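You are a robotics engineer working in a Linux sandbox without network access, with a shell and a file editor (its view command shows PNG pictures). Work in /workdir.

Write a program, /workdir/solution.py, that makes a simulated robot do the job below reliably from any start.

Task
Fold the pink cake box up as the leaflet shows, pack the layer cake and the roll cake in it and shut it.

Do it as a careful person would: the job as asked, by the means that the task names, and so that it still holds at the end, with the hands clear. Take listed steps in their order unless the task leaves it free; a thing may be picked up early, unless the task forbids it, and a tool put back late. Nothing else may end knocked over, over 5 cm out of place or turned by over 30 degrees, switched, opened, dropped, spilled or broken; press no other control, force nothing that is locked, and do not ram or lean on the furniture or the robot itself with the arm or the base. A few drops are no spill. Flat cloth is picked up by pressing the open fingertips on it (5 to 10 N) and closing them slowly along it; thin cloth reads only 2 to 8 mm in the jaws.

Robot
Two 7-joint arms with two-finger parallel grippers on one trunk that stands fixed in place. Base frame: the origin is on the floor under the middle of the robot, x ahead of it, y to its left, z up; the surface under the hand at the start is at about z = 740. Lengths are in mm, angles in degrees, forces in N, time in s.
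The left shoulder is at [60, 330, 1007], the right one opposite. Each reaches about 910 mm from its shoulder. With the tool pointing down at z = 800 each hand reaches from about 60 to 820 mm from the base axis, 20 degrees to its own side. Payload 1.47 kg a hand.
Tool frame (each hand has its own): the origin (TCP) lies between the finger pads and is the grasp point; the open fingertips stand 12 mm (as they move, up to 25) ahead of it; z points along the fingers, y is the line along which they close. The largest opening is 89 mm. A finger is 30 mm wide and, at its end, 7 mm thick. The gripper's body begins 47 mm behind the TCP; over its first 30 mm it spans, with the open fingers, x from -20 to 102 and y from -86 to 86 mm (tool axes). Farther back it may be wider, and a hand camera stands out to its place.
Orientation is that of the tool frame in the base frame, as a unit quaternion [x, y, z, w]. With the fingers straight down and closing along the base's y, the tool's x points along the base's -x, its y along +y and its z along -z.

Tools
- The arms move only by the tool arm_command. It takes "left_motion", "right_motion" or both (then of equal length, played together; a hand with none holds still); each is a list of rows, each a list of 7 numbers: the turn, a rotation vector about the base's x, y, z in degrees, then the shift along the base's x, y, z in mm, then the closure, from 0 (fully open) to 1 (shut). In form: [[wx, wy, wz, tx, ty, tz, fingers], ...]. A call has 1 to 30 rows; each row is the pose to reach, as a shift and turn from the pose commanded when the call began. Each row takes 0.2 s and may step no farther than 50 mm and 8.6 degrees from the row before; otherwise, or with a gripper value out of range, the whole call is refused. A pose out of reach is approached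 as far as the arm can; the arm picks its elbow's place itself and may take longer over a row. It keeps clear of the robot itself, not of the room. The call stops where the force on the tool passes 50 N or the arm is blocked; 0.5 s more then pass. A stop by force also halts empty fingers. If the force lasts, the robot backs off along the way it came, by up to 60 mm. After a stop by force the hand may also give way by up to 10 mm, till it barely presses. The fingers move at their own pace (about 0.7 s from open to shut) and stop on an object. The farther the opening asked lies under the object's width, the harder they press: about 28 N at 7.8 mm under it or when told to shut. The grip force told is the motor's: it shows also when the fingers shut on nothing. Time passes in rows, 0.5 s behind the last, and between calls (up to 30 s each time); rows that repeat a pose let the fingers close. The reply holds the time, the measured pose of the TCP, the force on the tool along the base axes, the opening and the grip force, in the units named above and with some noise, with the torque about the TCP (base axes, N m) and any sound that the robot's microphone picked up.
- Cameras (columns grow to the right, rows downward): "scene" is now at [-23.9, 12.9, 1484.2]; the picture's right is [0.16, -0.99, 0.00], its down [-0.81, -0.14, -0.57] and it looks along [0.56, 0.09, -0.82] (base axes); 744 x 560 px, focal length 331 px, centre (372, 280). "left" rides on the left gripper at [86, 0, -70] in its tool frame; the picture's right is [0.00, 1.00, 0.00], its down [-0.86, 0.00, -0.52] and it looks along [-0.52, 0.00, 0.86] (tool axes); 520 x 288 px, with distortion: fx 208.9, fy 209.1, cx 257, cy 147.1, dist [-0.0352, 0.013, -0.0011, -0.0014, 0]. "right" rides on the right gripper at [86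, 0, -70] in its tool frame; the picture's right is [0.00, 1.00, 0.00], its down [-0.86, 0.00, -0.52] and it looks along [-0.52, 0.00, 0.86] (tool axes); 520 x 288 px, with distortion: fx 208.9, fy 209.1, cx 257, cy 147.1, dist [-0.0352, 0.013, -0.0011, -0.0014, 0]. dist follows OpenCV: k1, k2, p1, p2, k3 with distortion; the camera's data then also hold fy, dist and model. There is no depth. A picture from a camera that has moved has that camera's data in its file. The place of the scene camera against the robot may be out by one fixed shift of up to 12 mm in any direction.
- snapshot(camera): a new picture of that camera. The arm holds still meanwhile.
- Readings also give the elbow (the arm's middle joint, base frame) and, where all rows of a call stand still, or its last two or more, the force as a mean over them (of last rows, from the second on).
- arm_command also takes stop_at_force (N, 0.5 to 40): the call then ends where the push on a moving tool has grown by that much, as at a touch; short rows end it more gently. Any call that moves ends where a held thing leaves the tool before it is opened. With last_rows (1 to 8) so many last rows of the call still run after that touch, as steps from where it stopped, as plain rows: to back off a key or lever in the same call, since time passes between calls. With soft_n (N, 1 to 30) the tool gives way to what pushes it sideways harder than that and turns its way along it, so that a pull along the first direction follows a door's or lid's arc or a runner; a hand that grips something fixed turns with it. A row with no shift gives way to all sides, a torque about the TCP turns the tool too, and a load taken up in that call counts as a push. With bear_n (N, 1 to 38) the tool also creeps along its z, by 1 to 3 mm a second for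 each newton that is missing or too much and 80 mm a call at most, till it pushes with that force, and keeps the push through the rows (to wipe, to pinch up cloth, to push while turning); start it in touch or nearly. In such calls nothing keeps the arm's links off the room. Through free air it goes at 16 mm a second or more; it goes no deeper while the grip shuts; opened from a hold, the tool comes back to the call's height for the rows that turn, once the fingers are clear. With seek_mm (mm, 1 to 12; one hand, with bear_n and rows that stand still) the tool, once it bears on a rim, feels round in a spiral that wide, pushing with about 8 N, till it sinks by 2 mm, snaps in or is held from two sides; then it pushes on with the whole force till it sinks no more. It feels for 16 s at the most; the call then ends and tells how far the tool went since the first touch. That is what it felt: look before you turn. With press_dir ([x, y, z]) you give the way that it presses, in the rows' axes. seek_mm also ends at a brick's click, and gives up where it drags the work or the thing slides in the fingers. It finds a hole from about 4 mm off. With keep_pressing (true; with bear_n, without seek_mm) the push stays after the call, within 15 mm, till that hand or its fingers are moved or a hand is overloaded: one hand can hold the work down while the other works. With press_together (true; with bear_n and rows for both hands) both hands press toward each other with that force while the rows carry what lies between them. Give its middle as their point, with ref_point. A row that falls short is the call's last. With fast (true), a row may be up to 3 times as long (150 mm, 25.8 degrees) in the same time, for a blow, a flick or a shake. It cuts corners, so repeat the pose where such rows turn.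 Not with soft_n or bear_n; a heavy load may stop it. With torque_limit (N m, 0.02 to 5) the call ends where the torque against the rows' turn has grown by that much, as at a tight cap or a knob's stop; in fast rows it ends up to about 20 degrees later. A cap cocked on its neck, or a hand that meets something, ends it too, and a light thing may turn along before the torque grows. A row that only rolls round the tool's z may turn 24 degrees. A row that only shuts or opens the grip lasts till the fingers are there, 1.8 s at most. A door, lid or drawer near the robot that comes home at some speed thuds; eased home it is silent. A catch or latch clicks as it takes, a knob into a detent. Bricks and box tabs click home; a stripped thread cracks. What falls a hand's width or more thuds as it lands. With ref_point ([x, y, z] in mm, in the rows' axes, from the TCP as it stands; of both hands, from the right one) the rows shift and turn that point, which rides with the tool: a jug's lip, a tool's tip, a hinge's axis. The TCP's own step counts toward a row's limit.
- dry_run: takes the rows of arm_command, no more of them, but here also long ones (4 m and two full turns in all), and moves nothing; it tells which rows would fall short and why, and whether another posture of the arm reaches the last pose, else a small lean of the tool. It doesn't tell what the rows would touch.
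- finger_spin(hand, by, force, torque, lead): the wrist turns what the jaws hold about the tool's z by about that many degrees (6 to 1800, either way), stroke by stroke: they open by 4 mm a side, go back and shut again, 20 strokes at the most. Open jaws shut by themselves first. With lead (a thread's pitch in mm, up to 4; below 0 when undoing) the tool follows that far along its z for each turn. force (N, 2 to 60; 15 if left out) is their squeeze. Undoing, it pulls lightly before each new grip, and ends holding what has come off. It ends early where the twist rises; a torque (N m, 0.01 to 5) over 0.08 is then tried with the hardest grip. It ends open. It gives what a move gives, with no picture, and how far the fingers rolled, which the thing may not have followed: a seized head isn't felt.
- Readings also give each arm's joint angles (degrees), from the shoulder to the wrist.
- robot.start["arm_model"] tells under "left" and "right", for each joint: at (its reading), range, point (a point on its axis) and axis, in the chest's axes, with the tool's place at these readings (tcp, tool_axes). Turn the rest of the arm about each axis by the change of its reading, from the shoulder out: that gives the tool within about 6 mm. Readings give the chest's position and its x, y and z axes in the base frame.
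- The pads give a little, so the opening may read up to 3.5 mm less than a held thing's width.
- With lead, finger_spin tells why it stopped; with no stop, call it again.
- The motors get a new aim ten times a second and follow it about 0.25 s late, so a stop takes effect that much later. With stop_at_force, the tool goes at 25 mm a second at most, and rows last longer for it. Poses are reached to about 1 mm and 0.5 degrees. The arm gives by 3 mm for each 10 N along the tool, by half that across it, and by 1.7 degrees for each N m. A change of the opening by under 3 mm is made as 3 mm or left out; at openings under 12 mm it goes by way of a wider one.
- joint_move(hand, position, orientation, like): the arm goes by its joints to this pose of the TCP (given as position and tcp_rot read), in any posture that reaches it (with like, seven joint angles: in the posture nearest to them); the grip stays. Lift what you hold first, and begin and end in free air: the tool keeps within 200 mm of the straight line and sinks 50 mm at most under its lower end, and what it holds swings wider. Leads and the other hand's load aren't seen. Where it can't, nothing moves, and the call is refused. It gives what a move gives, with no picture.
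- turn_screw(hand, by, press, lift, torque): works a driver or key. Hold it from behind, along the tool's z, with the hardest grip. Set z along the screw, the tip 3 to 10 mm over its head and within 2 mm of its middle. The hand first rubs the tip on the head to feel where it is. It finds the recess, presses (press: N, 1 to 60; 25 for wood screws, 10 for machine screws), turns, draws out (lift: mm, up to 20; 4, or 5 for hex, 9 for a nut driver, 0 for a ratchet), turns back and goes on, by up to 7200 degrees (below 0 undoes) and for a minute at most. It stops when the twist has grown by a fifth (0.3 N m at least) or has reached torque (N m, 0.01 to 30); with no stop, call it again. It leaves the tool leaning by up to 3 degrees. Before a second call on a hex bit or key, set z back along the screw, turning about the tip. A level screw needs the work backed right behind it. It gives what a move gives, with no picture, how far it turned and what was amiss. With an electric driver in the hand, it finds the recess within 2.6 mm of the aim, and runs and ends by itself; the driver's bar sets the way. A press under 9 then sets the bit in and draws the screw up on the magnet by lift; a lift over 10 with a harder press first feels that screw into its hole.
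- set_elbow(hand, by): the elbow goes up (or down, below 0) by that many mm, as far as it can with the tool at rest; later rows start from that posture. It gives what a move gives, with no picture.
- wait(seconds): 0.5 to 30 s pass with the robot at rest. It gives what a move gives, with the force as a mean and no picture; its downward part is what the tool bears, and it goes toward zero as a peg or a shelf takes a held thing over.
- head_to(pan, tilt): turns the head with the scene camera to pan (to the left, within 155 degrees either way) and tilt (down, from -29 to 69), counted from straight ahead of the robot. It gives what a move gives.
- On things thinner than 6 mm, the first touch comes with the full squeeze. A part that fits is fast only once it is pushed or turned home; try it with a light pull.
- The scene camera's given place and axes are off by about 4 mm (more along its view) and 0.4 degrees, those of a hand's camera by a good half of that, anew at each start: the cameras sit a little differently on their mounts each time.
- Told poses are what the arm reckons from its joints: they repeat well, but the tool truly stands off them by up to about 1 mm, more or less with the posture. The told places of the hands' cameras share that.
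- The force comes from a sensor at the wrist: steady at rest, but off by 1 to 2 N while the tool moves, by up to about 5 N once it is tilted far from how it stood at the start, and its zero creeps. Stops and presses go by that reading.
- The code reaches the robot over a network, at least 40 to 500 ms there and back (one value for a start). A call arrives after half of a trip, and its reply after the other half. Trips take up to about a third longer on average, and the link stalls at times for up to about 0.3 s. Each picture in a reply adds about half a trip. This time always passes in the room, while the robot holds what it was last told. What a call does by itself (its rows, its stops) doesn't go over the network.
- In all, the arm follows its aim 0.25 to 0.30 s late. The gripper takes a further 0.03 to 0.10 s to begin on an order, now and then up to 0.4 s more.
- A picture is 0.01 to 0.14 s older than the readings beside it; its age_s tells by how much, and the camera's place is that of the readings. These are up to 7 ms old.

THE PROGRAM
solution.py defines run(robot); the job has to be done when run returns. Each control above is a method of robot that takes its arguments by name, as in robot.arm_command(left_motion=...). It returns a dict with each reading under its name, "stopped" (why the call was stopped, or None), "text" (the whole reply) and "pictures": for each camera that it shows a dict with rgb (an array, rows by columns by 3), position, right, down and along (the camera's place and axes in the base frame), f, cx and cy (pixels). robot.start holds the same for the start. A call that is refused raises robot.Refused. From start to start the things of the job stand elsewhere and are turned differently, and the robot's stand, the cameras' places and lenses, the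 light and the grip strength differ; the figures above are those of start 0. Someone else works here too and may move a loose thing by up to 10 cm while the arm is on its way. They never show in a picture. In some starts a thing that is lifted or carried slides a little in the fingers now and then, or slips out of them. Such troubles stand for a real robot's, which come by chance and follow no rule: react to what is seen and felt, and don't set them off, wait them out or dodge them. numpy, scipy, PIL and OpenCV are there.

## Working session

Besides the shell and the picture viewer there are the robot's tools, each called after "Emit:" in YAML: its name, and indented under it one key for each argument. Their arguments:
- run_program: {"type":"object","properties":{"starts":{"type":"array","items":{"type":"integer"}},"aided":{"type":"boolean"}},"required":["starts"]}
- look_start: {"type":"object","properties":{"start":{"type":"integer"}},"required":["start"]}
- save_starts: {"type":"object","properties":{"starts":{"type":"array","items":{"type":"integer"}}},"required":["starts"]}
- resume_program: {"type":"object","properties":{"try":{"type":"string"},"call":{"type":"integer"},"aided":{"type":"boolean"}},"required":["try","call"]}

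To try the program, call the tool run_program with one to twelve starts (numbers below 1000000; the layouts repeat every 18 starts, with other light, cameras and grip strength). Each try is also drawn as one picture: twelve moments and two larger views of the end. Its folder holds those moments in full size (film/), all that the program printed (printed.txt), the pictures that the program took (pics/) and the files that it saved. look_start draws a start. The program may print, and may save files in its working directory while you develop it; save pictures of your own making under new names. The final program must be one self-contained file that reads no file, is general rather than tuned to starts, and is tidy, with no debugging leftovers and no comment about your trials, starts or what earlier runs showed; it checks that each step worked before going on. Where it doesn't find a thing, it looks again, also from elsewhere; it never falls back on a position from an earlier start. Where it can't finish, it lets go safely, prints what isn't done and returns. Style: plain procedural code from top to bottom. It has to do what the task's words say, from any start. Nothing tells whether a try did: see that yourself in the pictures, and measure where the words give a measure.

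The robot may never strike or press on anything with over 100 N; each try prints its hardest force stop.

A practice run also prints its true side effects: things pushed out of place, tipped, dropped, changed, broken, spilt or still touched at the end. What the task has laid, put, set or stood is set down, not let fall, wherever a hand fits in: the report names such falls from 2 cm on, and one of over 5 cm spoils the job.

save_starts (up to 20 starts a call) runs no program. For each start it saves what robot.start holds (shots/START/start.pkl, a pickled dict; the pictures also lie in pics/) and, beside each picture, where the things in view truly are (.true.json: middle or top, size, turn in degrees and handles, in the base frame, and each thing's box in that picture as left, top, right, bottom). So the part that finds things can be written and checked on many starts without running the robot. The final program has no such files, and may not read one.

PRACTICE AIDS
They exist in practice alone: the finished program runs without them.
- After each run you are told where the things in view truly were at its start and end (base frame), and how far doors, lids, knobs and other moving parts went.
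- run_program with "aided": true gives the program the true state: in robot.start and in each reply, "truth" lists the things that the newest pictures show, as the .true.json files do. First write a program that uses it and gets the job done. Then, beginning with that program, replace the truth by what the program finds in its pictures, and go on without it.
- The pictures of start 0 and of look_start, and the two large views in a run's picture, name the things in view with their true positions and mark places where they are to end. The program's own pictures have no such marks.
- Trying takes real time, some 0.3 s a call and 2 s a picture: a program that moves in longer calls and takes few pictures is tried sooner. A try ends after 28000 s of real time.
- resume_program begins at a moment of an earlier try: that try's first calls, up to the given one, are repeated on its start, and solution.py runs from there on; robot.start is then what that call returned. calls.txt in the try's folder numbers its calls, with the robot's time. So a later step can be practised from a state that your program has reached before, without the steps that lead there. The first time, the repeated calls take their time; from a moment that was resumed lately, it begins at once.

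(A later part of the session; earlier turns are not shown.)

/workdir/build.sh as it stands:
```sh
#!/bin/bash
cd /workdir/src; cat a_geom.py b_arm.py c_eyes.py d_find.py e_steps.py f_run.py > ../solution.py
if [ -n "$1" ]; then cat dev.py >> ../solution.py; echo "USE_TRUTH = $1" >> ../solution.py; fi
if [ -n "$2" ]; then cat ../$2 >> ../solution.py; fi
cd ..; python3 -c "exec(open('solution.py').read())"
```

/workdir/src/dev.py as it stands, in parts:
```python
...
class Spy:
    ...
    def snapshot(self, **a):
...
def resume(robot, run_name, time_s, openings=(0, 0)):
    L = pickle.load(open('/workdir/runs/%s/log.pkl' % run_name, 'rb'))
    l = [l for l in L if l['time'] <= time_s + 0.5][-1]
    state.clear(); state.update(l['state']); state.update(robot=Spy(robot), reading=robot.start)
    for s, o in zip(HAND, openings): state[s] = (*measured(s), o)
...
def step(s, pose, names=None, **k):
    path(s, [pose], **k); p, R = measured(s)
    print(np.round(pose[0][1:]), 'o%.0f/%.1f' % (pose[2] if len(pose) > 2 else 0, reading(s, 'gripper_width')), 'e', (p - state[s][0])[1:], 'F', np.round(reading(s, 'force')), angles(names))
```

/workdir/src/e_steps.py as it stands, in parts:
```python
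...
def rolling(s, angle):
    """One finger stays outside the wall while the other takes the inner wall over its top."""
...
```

Emit:
resume_program:
  try: "050_start9"
  call: 116
  aided: true

```text
start 9: the program ran to its end; ended at 358 s after 21 calls; force stops 0; side effects: cake box right front ear is still touched; cake box right back ear is still touched; cake box left side is still touched; cake box left inner is still touched; picture: runs/051_start9/film.png
truly, at the start (base frame, mm): pink cake box middle [377.0, 116.0, 741.0], turned -81.0 degrees; layer cake middle [523.0, 374.0, 769.0], turned 102.0 degrees; pink cake box inside top [381.0, 117.0, 742.0], turned -81.0 degrees; roll cake middle [607.0, -270.0, 769.0], turned 150.0 degrees; pink cake box left back ear middle [448.0, 250.0, 741.0], turned to 0.0 degrees (shut 90.0, open 0.0); pink cake box left lid wing middle [544.0, 253.0, 741.0], turned to 0.0 degrees (shut 90.0, open 0.0); pink cake box left wall top middle [353.0, 270.0, 741.0], turned to 0.0 degrees (shut 90.0, open 0.0); black work board middle [523.0, 374.0, 746.0], turned 102.0 degrees; pink cake box left outer wall middle [358.0, 239.0, 741.0], turned to 0.0 degrees (shut 90.0, open 0.0); pink cake box left inner wall middle [348.0, 301.0, 741.0], turned to 0.0 degrees (shut 90.0, open 0.0); pink cake box back wall middle [469.0, 130.0, 741.0], turned to -0.0 degrees (shut 90.0, open 0.0); pink cake box lid middle [559.0, 145.0, 741.0], turned to 0.0 degrees (shut 90.0, open 0.0); pink cake box left front ear middle [268.0, 222.0, 741.0], turned to -0.0 degrees (shut 90.0, open 0.0); pink cake box tuck flap middle [646.0, 159.0, 741.0], turned to -0.0 degrees (shut 90.0, open 0.0); pink cake box right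 inner wall middle [407.0, -69.0, 741.0], turned to 0.0 degrees (shut 90.0, open 0.0); pink cake box right wall top middle [402.0, -38.0, 741.0], turned to 0.0 degrees (shut 90.0, open 0.0)
truly, at the end (base frame, mm): pink cake box middle [367.0, -1.0, 741.0], turned -89.0 degrees; layer cake middle [523.0, 374.0, 769.0], turned 102.0 degrees; pink cake box inside top [371.0, -1.0, 742.0], turned -89.0 degrees; roll cake middle [607.0, -270.0, 769.0], turned 150.0 degrees; pink cake box right back ear middle [404.0, -93.0, 768.0], turned to 91.4 degrees (shut 90.0, open 0.0); pink cake box right front ear middle [331.0, -95.0, 771.0], turned to 91.8 degrees (shut 90.0, open 0.0); pink cake box left wall top middle [365.0, 92.0, 801.0], turned to 46.9 degrees (shut 90.0, open 0.0); pink cake box left inner wall middle [365.0, 63.0, 796.0], turned to 54.8 degrees (shut 90.0, open 0.0); pink cake box right outer wall middle [370.0, -126.0, 741.0], turned to 0.7 degrees (shut 90.0, open 0.0); pink cake box left front ear middle [327.0, 87.0, 771.0], turned to 98.1 degrees (shut 90.0, open 0.0); pink cake box left outer wall middle [365.0, 94.0, 770.0], turned to 90.5 degrees (shut 90.0, open 0.0); pink cake box right wall top middle [371.0, -157.0, 742.0], turned to 0.5 degrees (shut 90.0, open 0.0); pink cake box left back ear middle [400.0, 89.0, 768.0], turned to 97.1 degrees (shut 90.0, open 0.0); pink cake box front wall middle [301.0, -3.0, 770.0], turned to 85.2 degrees (shut 90.0, open 0.0); pink cake box right inner wall middle [371.0, -188.0, 743.0], turned to 0.3 degrees (shut 90.0, open 0.0); pink cake box left lid wing middle [427.0, 110.0, 864.0], turned to -2.1 degrees (shut 90.0, open 0.0)
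truly, parts that move: pink cake box left back ear turns from 90 (shut) to 0 (open) degrees: 0 at the start, 0 to 114.8 on the way, 97.1 at the end; pink cake box left lid wing turns from 90 (shut) to 0 (open) degrees: 0 at the start, -3.9 to 0.1 on the way, -2.1 at the end; pink cake box left wall top turns from 90 (shut) to 0 (open) degrees: 0 at the start, -19.3 to 46.9 on the way, 46.9 at the end; pink cake box left outer wall turns from 90 (shut) to 0 (open) degrees: 0 at the start, 0 to 91 on the way, 90.5 at the end; pink cake box left inner wall turns from 90 (shut) to 0 (open) degrees: 0 at the start, -12.7 to 55.1 on the way, 54.8 at the end; pink cake box back wall turns from 90 (shut) to 0 (open) degrees: -0 at the start, -0 to 91.7 on the way, 91.5 at the end; pink cake box lid turns from 90 (shut) to 0 (open) degrees: 0 at the start, -0.1 to 2.1 on the way, 1.4 at the end; pink cake box left front ear turns from 90 (shut) to 0 (open) degrees: -0 at the start, -0 to 98.6 on the way, 98.1 at the end
[100.  73.] o0/0.0 e [-1.6 -1.3] F [ 1.  2. -3.] front=85 LBE=97 LFE=98 LI=-13 LO=83 LT=-19 RBE=92 RFE=92 box[369.0, 1.0, 751.0] t6
[93. 74.] o0/0.0 e [-1.9  0.2] F [0. 3. 0.] front=85 LBE=97 LFE=98 LI=6 LO=91 LT=9 RBE=91 RFE=91 box[370.0, 0.0, 743.0] t1
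[88. 74.] o0/0.0 e [-0.  -0.1] F [0. 6. 1.] front=85 LBE=105 LFE=98 LI=7 LO=91 LT=13 RBE=92 RFE=92 box[370.0, -2.0, 743.0] t1
[83. 74.] o0/0.0 e [ 1.3 -0.7] F [-1.  8.  2.] front=85 LBE=114 LFE=98 LI=8 LO=91 LT=18 RBE=93 RFE=94 box[370.0, -5.0, 743.0] t1
[91. 75.] o60/59.6 e [-2.1  0.5] F [1. 0. 0.] LBE=97 LFE=98 LI=7 LO=90 LT=9 RBE=91 RFE=92 box[368.0, -1.0, 741.0] t0
[88. 74.] o59/60.1 e [-2.6 -0.1] F [1. 1. 1.] LBE=97 LFE=98 LI=11 LO=91 LT=14 RBE=91 RFE=92 box[368.0, -1.0, 741.0] t0
[85. 72.] o58/57.1 e [-2.3  0.2] F [0. 1. 1.] LBE=97 LFE=98 LI=15 LO=91 LT=18 RBE=91 RFE=91 box[368.0, -1.0, 741.0] t0
[82. 70.] o57/57.1 e [-1.8  0.1] F [1. 1. 2.] LBE=97 LFE=98 LI=19 LO=91 LT=22 RBE=91 RFE=92 box[367.0, -1.0, 741.0] t0
[80. 68.] o56/57.1 e [-2.3 -0.2] F [1. 1. 2.] LBE=97 LFE=98 LI=24 LO=91 LT=26 RBE=91 RFE=92 box[367.0, -1.0, 741.0] t0
[78. 65.] o55/54.0 e [-2.1  0.7] F [1. 1. 2.] LBE=97 LFE=98 LI=30 LO=91 LT=30 RBE=92 RFE=92 box[367.0, -1.0, 741.0] t0
[77. 63.] o53/51.7 e [-2.  0.] F [0. 2. 2.] front=85 LBE=97 LFE=98 LI=38 LO=91 LT=32 RBE=92 RFE=92 box[367.0, -2.0, 741.0] t0
[76. 60.] o52/51.7 e [-2.5  0.2] F [0. 1. 2.] front=85 LBE=97 LFE=98 LI=42 LO=90 LT=36 RBE=92 RFE=92 box[367.0, -2.0, 741.0] t0
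[75. 57.] o50/50.0 e [-2.2  0. ] F [0. 2. 2.] front=85 LBE=97 LFE=98 LI=46 LO=90 LT=40 RBE=91 RFE=92 box[367.0, -1.0, 741.0] t0
[75. 54.] o48/48.3 e [-2.5  0.4] F [0. 0. 2.] front=85 LBE=97 LFE=98 LI=50 LO=90 LT=44 RBE=91 RFE=92 box[367.0, -1.0, 741.0] t0
[75. 51.] o47/45.6 e [-2.6  0.4] F [0. 1. 2.] front=85 LBE=97 LFE=98 LI=55 LO=90 LT=47 RBE=91 RFE=92 box[367.0, -1.0, 741.0] t0
```

```bash
cd /workdir && head -8 runs/051_start9/printed.txt | cut -c1-170; ls runs/051_start9/pics | tail -8
```

```text
[100.  73.] o0/0.0 e [-1.6 -1.3] F [ 1.  2. -3.] front=85 LBE=97 LFE=98 LI=-13 LO=83 LT=-19 RBE=92 RFE=92 box[369.0, 1.0, 751.0] t6
[93. 74.] o0/0.0 e [-1.9  0.2] F [0. 3. 0.] front=85 LBE=97 LFE=98 LI=6 LO=91 LT=9 RBE=91 RFE=91 box[370.0, 0.0, 743.0] t1
[88. 74.] o0/0.0 e [-0.  -0.1] F [0. 6. 1.] front=85 LBE=105 LFE=98 LI=7 LO=91 LT=13 RBE=92 RFE=92 box[370.0, -2.0, 743.0] t1
[83. 74.] o0/0.0 e [ 1.3 -0.7] F [-1.  8.  2.] front=85 LBE=114 LFE=98 LI=8 LO=91 LT=18 RBE=93 RFE=94 box[370.0, -5.0, 743.0] t1
[91. 75.] o60/59.6 e [-2.1  0.5] F [1. 0. 0.] LBE=97 LFE=98 LI=7 LO=90 LT=9 RBE=91 RFE=92 box[368.0, -1.0, 741.0] t0
[88. 74.] o59/60.1 e [-2.6 -0.1] F [1. 1. 1.] LBE=97 LFE=98 LI=11 LO=91 LT=14 RBE=91 RFE=92 box[368.0, -1.0, 741.0] t0
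[85. 72.] o58/57.1 e [-2.3  0.2] F [0. 1. 1.] LBE=97 LFE=98 LI=15 LO=91 LT=18 RBE=91 RFE=91 box[368.0, -1.0, 741.0] t0
[82. 70.] o57/57.1 e [-1.8  0.1] F [1. 1. 2.] LBE=97 LFE=98 LI=19 LO=91 LT=22 RBE=91 RFE=92 box[367.0, -1.0, 741.0] t0
152_scene.json
152_scene.png
153_right.json
153_right.png
167_scene.json
167_scene.png
168_right.json
168_right.png
```

```bash
cd /workdir && cat > x1.py <<'E'
def run(robot):
    resume(robot, '049_start9', 305, (rolling(1, 95)[2], 0)); s = 1
    N = ('left top', 'left inner', 'left back ear', 'left front ear', 'left outer', 'front')
    for t in range(100, 161, 5):
        step(s, rolling(s, t), N)
        if t in (110, 130, 150): robot.snapshot(camera='left'); robot.snapshot(camera='scene')
E
./build.sh False x1.py
```

```text
(no output)
```

Emit:
resume_program:
  try: "051_start9"
  call: 135
  aided: true

```text
start 9: the program ran to its end; ended at 372 s after 19 calls; force stops 0; side effects: cake box right front ear is still touched; cake box right back ear is still touched; cake box left side is still touched; cake box left inner is still touched; picture: runs/052_start9/film.png
truly, at the start (base frame, mm): pink cake box middle [377.0, 116.0, 741.0], turned -81.0 degrees; layer cake middle [523.0, 374.0, 769.0], turned 102.0 degrees; pink cake box inside top [381.0, 117.0, 742.0], turned -81.0 degrees; roll cake middle [607.0, -270.0, 769.0], turned 150.0 degrees; pink cake box left back ear middle [448.0, 250.0, 741.0], turned to 0.0 degrees (shut 90.0, open 0.0); pink cake box left lid wing middle [544.0, 253.0, 741.0], turned to 0.0 degrees (shut 90.0, open 0.0); pink cake box left wall top middle [353.0, 270.0, 741.0], turned to 0.0 degrees (shut 90.0, open 0.0); black work board middle [523.0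, 374.0, 746.0], turned 102.0 degrees; pink cake box left outer wall middle [358.0, 239.0, 741.0], turned to 0.0 degrees (shut 90.0, open 0.0); pink cake box left inner wall middle [348.0, 301.0, 741.0], turned to 0.0 degrees (shut 90.0, open 0.0); pink cake box back wall middle [469.0, 130.0, 741.0], turned to -0.0 degrees (shut 90.0, open 0.0); pink cake box lid middle [559.0, 145.0, 741.0], turned to 0.0 degrees (shut 90.0, open 0.0); pink cake box left front ear middle [268.0, 222.0, 741.0], turned to -0.0 degrees (shut 90.0, open 0.0); pink cake box tuck flap middle [646.0, 159.0, 741.0], turned to -0.0 degrees (shut 90.0, open 0.0); pink cake box right inner wall middle [407.0, -69.0, 741.0], turned to 0.0 degrees (shut 90.0, open 0.0); pink cake box right wall top middle [402.0, -38.0, 741.0], turned to 0.0 degrees (shut 90.0, open 0.0)
truly, at the end (base frame, mm): pink cake box middle [369.0, 0.0, 741.0], turned -90.0 degrees; pink cake box inside top [373.0, 0.0, 742.0], turned -90.0 degrees; roll cake middle [607.0, -270.0, 769.0], turned 150.0 degrees; pink cake box right back ear middle [404.0, -93.0, 768.0], turned to 90.4 degrees (shut 90.0, open 0.0); pink cake box left inner wall middle [369.0, 83.0, 774.0], turned to 91.9 degrees (shut 90.0, open 0.0); pink cake box right front ear middle [331.0, -93.0, 771.0], turned to 90.4 degrees (shut 90.0, open 0.0); pink cake box left outer wall middle [369.0, 96.0, 770.0], turned to 89.0 degrees (shut 90.0, open 0.0); pink cake box left wall top middle [369.0, 95.0, 800.0], turned to 70.3 degrees (shut 90.0, open 0.0); pink cake box right outer wall middle [369.0, -125.0, 741.0], turned to 0.7 degrees (shut 90.0, open 0.0); pink cake box right wall top middle [369.0, -156.0, 742.0], turned to 0.4 degrees (shut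 90.0, open 0.0); pink cake box front wall middle [303.0, 0.0, 770.0], turned to 85.2 degrees (shut 90.0, open 0.0); pink cake box right inner wall middle [369.0, -187.0, 743.0], turned to 0.3 degrees (shut 90.0, open 0.0); pink cake box back wall middle [432.0, 0.0, 770.0], turned to 91.4 degrees (shut 90.0, open 0.0); pink cake box left lid wing middle [431.0, 110.0, 864.0], turned to -1.5 degrees (shut 90.0, open 0.0); pink cake box lid middle [431.0, 0.0, 861.0], turned to -0.9 degrees (shut 90.0, open 0.0); pink cake box tuck flap middle [429.0, 0.0, 950.0], turned to 1.2 degrees (shut 90.0, open 0.0)
truly, parts that move: pink cake box left back ear turns from 90 (shut) to 0 (open) degrees: 0 at the start, 0 to 114.8 on the way, 92 at the end; pink cake box left lid wing turns from 90 (shut) to 0 (open) degrees: 0 at the start, -3.9 to 0.1 on the way, -1.5 at the end; pink cake box left wall top turns from 90 (shut) to 0 (open) degrees: 0 at the start, -19.3 to 70.3 on the way, 70.3 at the end; pink cake box left outer wall turns from 90 (shut) to 0 (open) degrees: 0 at the start, 0 to 91 on the way, 89 at the end; pink cake box left inner wall turns from 90 (shut) to 0 (open) degrees: 0 at the start, -12.7 to 91.9 on the way, 91.9 at the end; pink cake box back wall turns from 90 (shut) to 0 (open) degrees: -0 at the start, -0 to 91.7 on the way, 91.4 at the end; pink cake box lid turns from 90 (shut) to 0 (open) degrees: 0 at the start, -1 to 0 on the way, -0.9 at the end; pink cake box left front ear turns from 90 (shut) to 0 (open) degrees: -0 at the start, -0 to 98.6 on the way, 98.1 at the end
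[75. 49.] o45/45.1 e [ 0.1 -0.1] F [ 0. -0.  2.] front=85 LBE=97 LFE=98 LI=57 LO=90 LT=50 box[368.0, 0.0, 741.0] t0
[76. 48.] o44/45.1 e [ 0.  -0.1] F [ 0. -0.  2.] front=85 LBE=97 LFE=98 LI=59 LO=90 LT=53 box[368.0, 0.0, 741.0] t0
[76. 46.] o42/42.4 e [-0.1 -0.5] F [-0. -0.  2.] front=85 LBE=97 LFE=98 LI=61 LO=89 LT=56 box[368.0, 0.0, 741.0] t0
[77. 43.] o41/42.4 e [-0.8  0.3] F [ 0. -0.  2.] front=85 LBE=97 LI=61 LO=90 LT=59 box[368.0, 0.0, 741.0] t0
[78. 40.] o39/37.6 e [-0.3  0.2] F [1. 1. 3.] front=85 LBE=97 LI=65 LO=90 LT=62 box[368.0, 0.0, 741.0] t0
[79. 37.] o38/37.2 e [-0.2  0. ] F [ 0. -0.  2.] front=85 LBE=97 LI=67 LO=90 LT=64 box[368.0, 0.0, 741.0] t0
[80. 34.] o36/37.2 e [-0.3  0.3] F [ 1. -1.  2.] front=85 LBE=97 LI=68 LO=90 LT=65 box[369.0, 1.0, 741.0] t0
[81. 32.] o34/33.2 e [ 0.2 -0.1] F [ 0. -1.  2.] front=85 LBE=97 LI=73 LO=90 LT=67 box[369.0, 0.0, 741.0] t0
[81. 28.] o33/33.2 e [-0.6 -0.1] F [ 0. -0.  2.] front=85 LBE=97 LI=74 LO=90 LT=68 box[369.0, 0.0, 741.0] t0
[82. 24.] o31/30.9 e [ 0.  -0.3] F [-0.  0.  2.] front=85 LBE=97 LI=80 LO=90 LT=68 box[369.0, 0.0, 741.0] t0
[83. 20.] o29/29.2 e [-0.2  0.3] F [ 0. -0.  1.] front=85 LBE=95 LI=84 LO=89 LT=69 box[369.0, 0.0, 741.0] t0
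[84. 16.] o27/26.0 e [ 0.2 -0.2] F [ 0. -0.  2.] front=85 LBE=93 LI=87 LO=89 LT=70 box[369.0, 0.0, 741.0] t0
[86. 14.] o23/22.5 e [0.3 0. ] F [ 0. -0.  1.] front=85 LBE=92 LI=92 LO=89 LT=70 box[369.0, 0.0, 741.0] t0
```

```bash
cd /workdir && cat build.sh && wc -l src/*.py && cat src/a_geom.py src/b_arm.py
```

```text
#!/bin/bash
cd /workdir/src; cat a_geom.py b_arm.py c_eyes.py d_find.py e_steps.py f_run.py > ../solution.py
if [ -n "$1" ]; then cat dev.py >> ../solution.py; echo "USE_TRUTH = $1" >> ../solution.py; fi
if [ -n "$2" ]; then cat ../$2 >> ../solution.py; fi
cd ..; python3 -c "exec(open('solution.py').read())"
   92 src/a_geom.py
  184 src/b_arm.py
   94 src/c_eyes.py
  151 src/d_find.py
   88 src/dev.py
  385 src/e_steps.py
  111 src/f_run.py
 1105 total
"""Folds a roll-end cake box from its flat blank, packs two cakes in it and shuts it.

Places on the box are given in its own frame: u toward the lid, v to the left, h up from
the table, with the origin under the middle of its base. A side s is +1 (left) or -1 (right).
"""
import re

import cv2
import numpy as np
from scipy.spatial.transform import Rotation

TABLE = 740.0
HAND = {1: 'left', -1: 'right'}
state = {}


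def vec(*numbers):
    return np.array(numbers, float)


def unit(v):
    return np.asarray(v, float) / np.linalg.norm(v)


def rot(axis, degrees):
    return cv2.Rodrigues(unit(axis) * np.radians(degrees))[0]


def turn(degrees):
    return rot((0, 0, 1), degrees)


def cos_sin(degrees):
    return np.cos(np.radians(degrees)), np.sin(np.radians(degrees))


# ---------------------------------------------------------------- the blank

def both_sides(half):
    return np.vstack([half, half[::-1] * (1, -1)])


def blank_panels():
    """Name: (parent, point on the crease, crease direction, outline in the flat blank)."""
    panels = {
        'base': (None, None, None, both_sides(vec((-63.6, 95.8), (63.6, 95.8)))),
        'front': ('base', (-63.6, 0), (0, 1),
                  both_sides(vec((-63.6, 93.4), (-121.5, 93.4), (-121.5, 10), (-114, 7), (-111.5, 0)))),
        'back': ('base', (63.6, 0), (0, -1), both_sides(vec((63.6, 93.4), (121.5, 93.4)))),
        'lid': ('back', (121.5, 0), (0, -1), both_sides(vec((121.5, 87.5), (245.7, 87.5)))),
        'tuck': ('lid', (245.7, 0), (0, -1), both_sides(vec((245.7, 84), (280, 84), (293, 77), (299, 62)))),
    }
    ear = vec((65, 93.4), (66, 150), (70, 153.5), (104, 153.5), (118, 128), (120.5, 93.4))
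    wing = vec((123, 87.5), (129, 105), (143, 119), (160, 130), (176, 137.5), (224, 137.5), (242, 87.5))
    for s, side in HAND.items():
        for name, parent, v, outline in (
                ('front ear', 'front', 93.4, ear * (-1, 1)),
                ('back ear', 'back', 93.4, ear),
                ('wing', 'lid', 87.5, wing),
                ('outer', 'base', 95.8, vec((-64.5, 95.8), (-64.5, 153.8), (64.5, 153.8), (64.5, 95.8))),
                ('top', side + ' outer', 153.8, vec((-61, 153.8), (-61, 158.6), (61, 158.6), (61, 153.8))),
                ('inner', side + ' top', 158.6, vec((-61, 158.6), (-58.5, 215.5), (58.5, 215.5), (61, 158.6)))):
            panels[side + ' ' + name] = (parent, (0, s * v), (s, 0), outline * (1, s))
    return panels


PANELS = blank_panels()


def panel_frames(folds):
    """Turn and shift of each panel in the box frame, for these fold angles."""
    frames = {'base': (np.eye(3), vec(0, 0, 1))}
    for name, (parent, point, axis, _) in PANELS.items():
        if parent and folds.get(name):
            R0, t0 = frames[parent]
            R, p = rot((*axis, 0), folds[name]), vec(*point, 0)
            frames[name] = (R0 @ R, t0 + R0 @ (p - R @ p))
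        elif parent:
            frames[name] = frames[parent]
    return frames


def on_panel(name, folds, u, v):
    """Where a point of the flat blank lies once folded, and the axes of its panel."""
    R, t = panel_frames(folds)[name]
    return R @ vec(u, v, 0) + t, R


def box_faces(pose, folds):
    """The panels' outlines in the base frame, for a box at pose (x, y, yaw)."""
    B, centre = turn(pose[2]), vec(pose[0], pose[1], TABLE)
    return [PANELS[name][3] @ (B @ R)[:, :2].T + (B @ t + centre) for name, (R, t) in panel_frames(folds).items()]


# ---------------------------------------------------------------- the arms

JOINT_POINTS = vec((0, 0, 0), (0, 0, 0), (0, 0, 293), (52.5, 0, 293), (-25, 0, 635.5), (-25, 0, 635.5), (-101, 0, 732.5))
JOINT_RANGE = vec((-172, -113, -172, 0, -172, -92, -172), (172, 115, 172, 178, 172, 175, 172))


def call(control, **arguments):
    state['reading'] = getattr(state['robot'], control)(**arguments)
    return state['reading']


def reading(s, name):
    return state['reading'][HAND[s] + '_' + name]


def measured(s):
    return vec(*reading(s, 'position')), Rotation.from_quat(reading(s, 'tcp_rot')).as_matrix()


def resync(s):
    state[s] = (*measured(s), state[s][2])


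def tip_ahead(opening):
    """How far the fingertips stand ahead of the TCP."""
    return np.sqrt(55 ** 2 - (opening / 2 - 9) ** 2) - 29.84


def down(yaw=0, pitch=0, roll=0):
    """Tool pointing down with its x toward yaw, then pitched and rolled about its own axes."""
    return turn(yaw) @ np.diag((1., -1, -1)) @ rot((0, 1, 0), pitch) @ rot((1, 0, 0), roll)


def lean(yaw, toward_u=0, toward_v=0):
    """Tool pointing down with its x toward yaw, its body leaning by these angles."""
    slope = np.tan(np.radians((toward_u, toward_v)))
    tilt = np.degrees(np.arctan(np.hypot(*slope)))
    return rot((-slope[1], slope[0], 0), tilt) @ down(yaw) if tilt else down(yaw)


def waypoint(tip, R, opening=0, pose=None):
    """TCP pose that brings the middle of the fingertips to a place in the box frame."""
    x, y, yaw = state['pose'] if pose is None else pose
    R = turn(yaw) @ R
    return vec(x, y, TABLE) + turn(yaw) @ vec(*tip) - R[:, 2] * tip_ahead(opening), R, opening


def rotation_between(first, second):
    return Rotation.from_matrix(second @ first.T).as_rotvec()


def rows_through(paths, mm, deg):
    """Cuts the hands' paths into rows of at most mm and deg, in step with each other."""
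    rows, last = [], {s: state[s] for s in paths}
    for goals in zip(*paths.values()):
        goals = dict(zip(paths, goals))
        turns = {s: rotation_between(last[s][1], goals[s][1]) for s in paths}
        count = int(np.ceil(max(max(np.linalg.norm(goals[s][0] - last[s][0]) / mm,
                                    np.degrees(np.linalg.norm(turns[s])) / deg, 0.5) for s in paths) - 1e-6))
        for t in np.arange(1, count + 1) / count:
            rows.append({s: (last[s][0] + t * (goals[s][0] - last[s][0]),
                             Rotation.from_rotvec(t * turns[s]).as_matrix() @ last[s][1], goals[s][2]) for s in paths})
        last = goals
    return rows


def play(paths, mm=40, deg=8, hold=0, loaded=False, **options):
    """Moves the hands along {side: TCP waypoints}. True if a touch ended the move."""
    rows = rows_through(paths, mm, deg)
    rows += rows[-1:] * hold
    while rows:
        part, rows = rows[:30], rows[30:]
        motions = {HAND[s] + '_motion': [
            [*np.degrees(rotation_between(state[s][1], row[s][1])).tolist(),
             *(row[s][0] - state[s][0]).tolist(), float(1 - row[s][2] / 89)] for row in part] for s in paths}
        stopped = call('arm_command', **motions, **options)['stopped']
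        state.update(part[-1])
        if not stopped and all(np.linalg.norm(measured(s)[0] - state[s][0]) < 12 for s in paths):
            continue
        for s in paths:
            resync(s)
        if stopped and 'as much as was asked' in stopped:
            return True
        if loaded or 'left the tool' not in (stopped or ''):
            raise RuntimeError(stopped or 'a hand fell short of its pose')
        # Fingers that slide off a flap also count as a thing leaving the tool: carry on.
        rest = part[int(re.search(r'row (\d+)', stopped).group(1)) - 1:] + rows
        rows = rows_through({s: [row[s] for row in rest] for s in paths}, mm, deg)
    return False


def path(s, poses, **options):
    """Moves one hand along (fingertips, tool axes[, opening]) poses in the box frame."""
    return play({s: [waypoint(*pose) for pose in poses]}, **options)


def shift(s, offset, opening=None, **options):
    position, R = measured(s)
    return play({s: [(position + offset, R, state[s][2] if opening is None else opening)]}, **options)


def forward(s, angles):
    """The TCP's pose and the joints' points and axes for these joint angles."""
    R, t, points, axes = np.eye(3), vec(60, 330 * s, 1007), [], []
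    for i, point in enumerate(JOINT_POINTS):
        axis = vec(0, 1, 0) if i % 2 else vec(0, 0, -s)
        points.append(R @ point + t)
        axes.append(R @ axis)
        step = rot(axis, angles[i])
        t, R = R @ (point - step @ point) + t, R @ step
    return R @ vec(-101, 0, 882.3) + t, R @ np.diag((-1., -1, 1)), np.array(points), np.array(axes)


def posture(s, position, R):
    """Elbow-up joint angles for a pose, as far from the twisting joints' limits as can be."""
    found = []
    for wrist in (0, 110, -110):
        angles = vec(-s * np.degrees(np.arctan2(position[1] - 330 * s, position[0] - 60)), 10, 0, 110, 0, 60, wrist)
        for n in range(80):
            tcp, axes_now, points, axes = forward(s, angles)
            error = np.r_[(position - tcp) / 300, rotation_between(axes_now, R)]
            J = np.vstack([np.cross(axes, tcp - points).T / 300, axes.T])
            inverse = J.T @ np.linalg.inv(J @ J.T + 1e-3 * np.eye(6))
            relax = -np.radians(angles) * vec(0, 0, 0.2, 0, 0.06, 0, 0.02) * (n < 70)
            step = inverse @ (error - J @ relax) + relax
            angles = np.clip(angles + np.degrees(step / max(1, np.abs(step).max() / 0.4)), *JOINT_RANGE)
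        found.append((3e4 * np.linalg.norm(error) + np.abs(angles) @ vec(0, 0, 1, 0, 0.5, 0, 0.3), angles.tolist()))
    return min(found)[1]


def swing(s, goal):
    """Goes through free air by the joints, which also brings the arm into a good posture."""
    position, R, _ = goal
    call('joint_move', hand=HAND[s], position=position.tolist(),
         orientation=Rotation.from_matrix(R).as_quat().tolist(), like=posture(s, position, R))
    resync(s)


def park_pose(s):
    x, y, _ = state['pose']
    return waypoint((max(x - 20, 310), y + s * 250, 170), down(), 0, (0, 0, 0))


def park(*sides):
    play({s: [park_pose(s)] for s in sides})


def aside_pose(s):
    return vec(310, s * 440, 1000), down(), 0


def stand_aside():
    """Takes both hands out of the scene camera's view of the table."""
    for s in HAND:
        if np.linalg.norm(measured(s)[0] - aside_pose(s)[0]) > 10:
            swing(s, aside_pose(s))


def press(s, u, v, R, opening, depth):
    """Feels for the card from above and then bears on it by sinking that much deeper."""
    path(s, [((u, v, 14), R, opening)])
    if not path(s, [((u, v, -6), R, opening)], stop_at_force=3):
        raise RuntimeError('nothing was felt under the fingertips')
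    shift(s, vec(0, 0, -depth), mm=5)


def retreat():
    """Lets go of whatever the hands hold and takes them out of the way."""
    def back_off(s):
        resync(s)
        if state[s][0][2] < TABLE + 200:
            shift(s, vec(0, 0, 0), max(45, min(state[s][2] + 12, 89)), hold=4)
            shift(s, -60 * measured(s)[1][:, 2], mm=20)
            shift(s, vec(0, 0, max(0, TABLE + 240 - measured(s)[0][2])))
        shift(s, vec(0, 0, 0), 0)

    for move in (back_off, lambda s: swing(s, aside_pose(s))):
        for s in sorted(HAND, key=lambda s: -s * measured(s)[0][1]):
            try:
                move(s)
            except (RuntimeError, state['robot'].Refused) as trouble:
                print('The', HAND[s], 'hand could not move away freely:', trouble)
```

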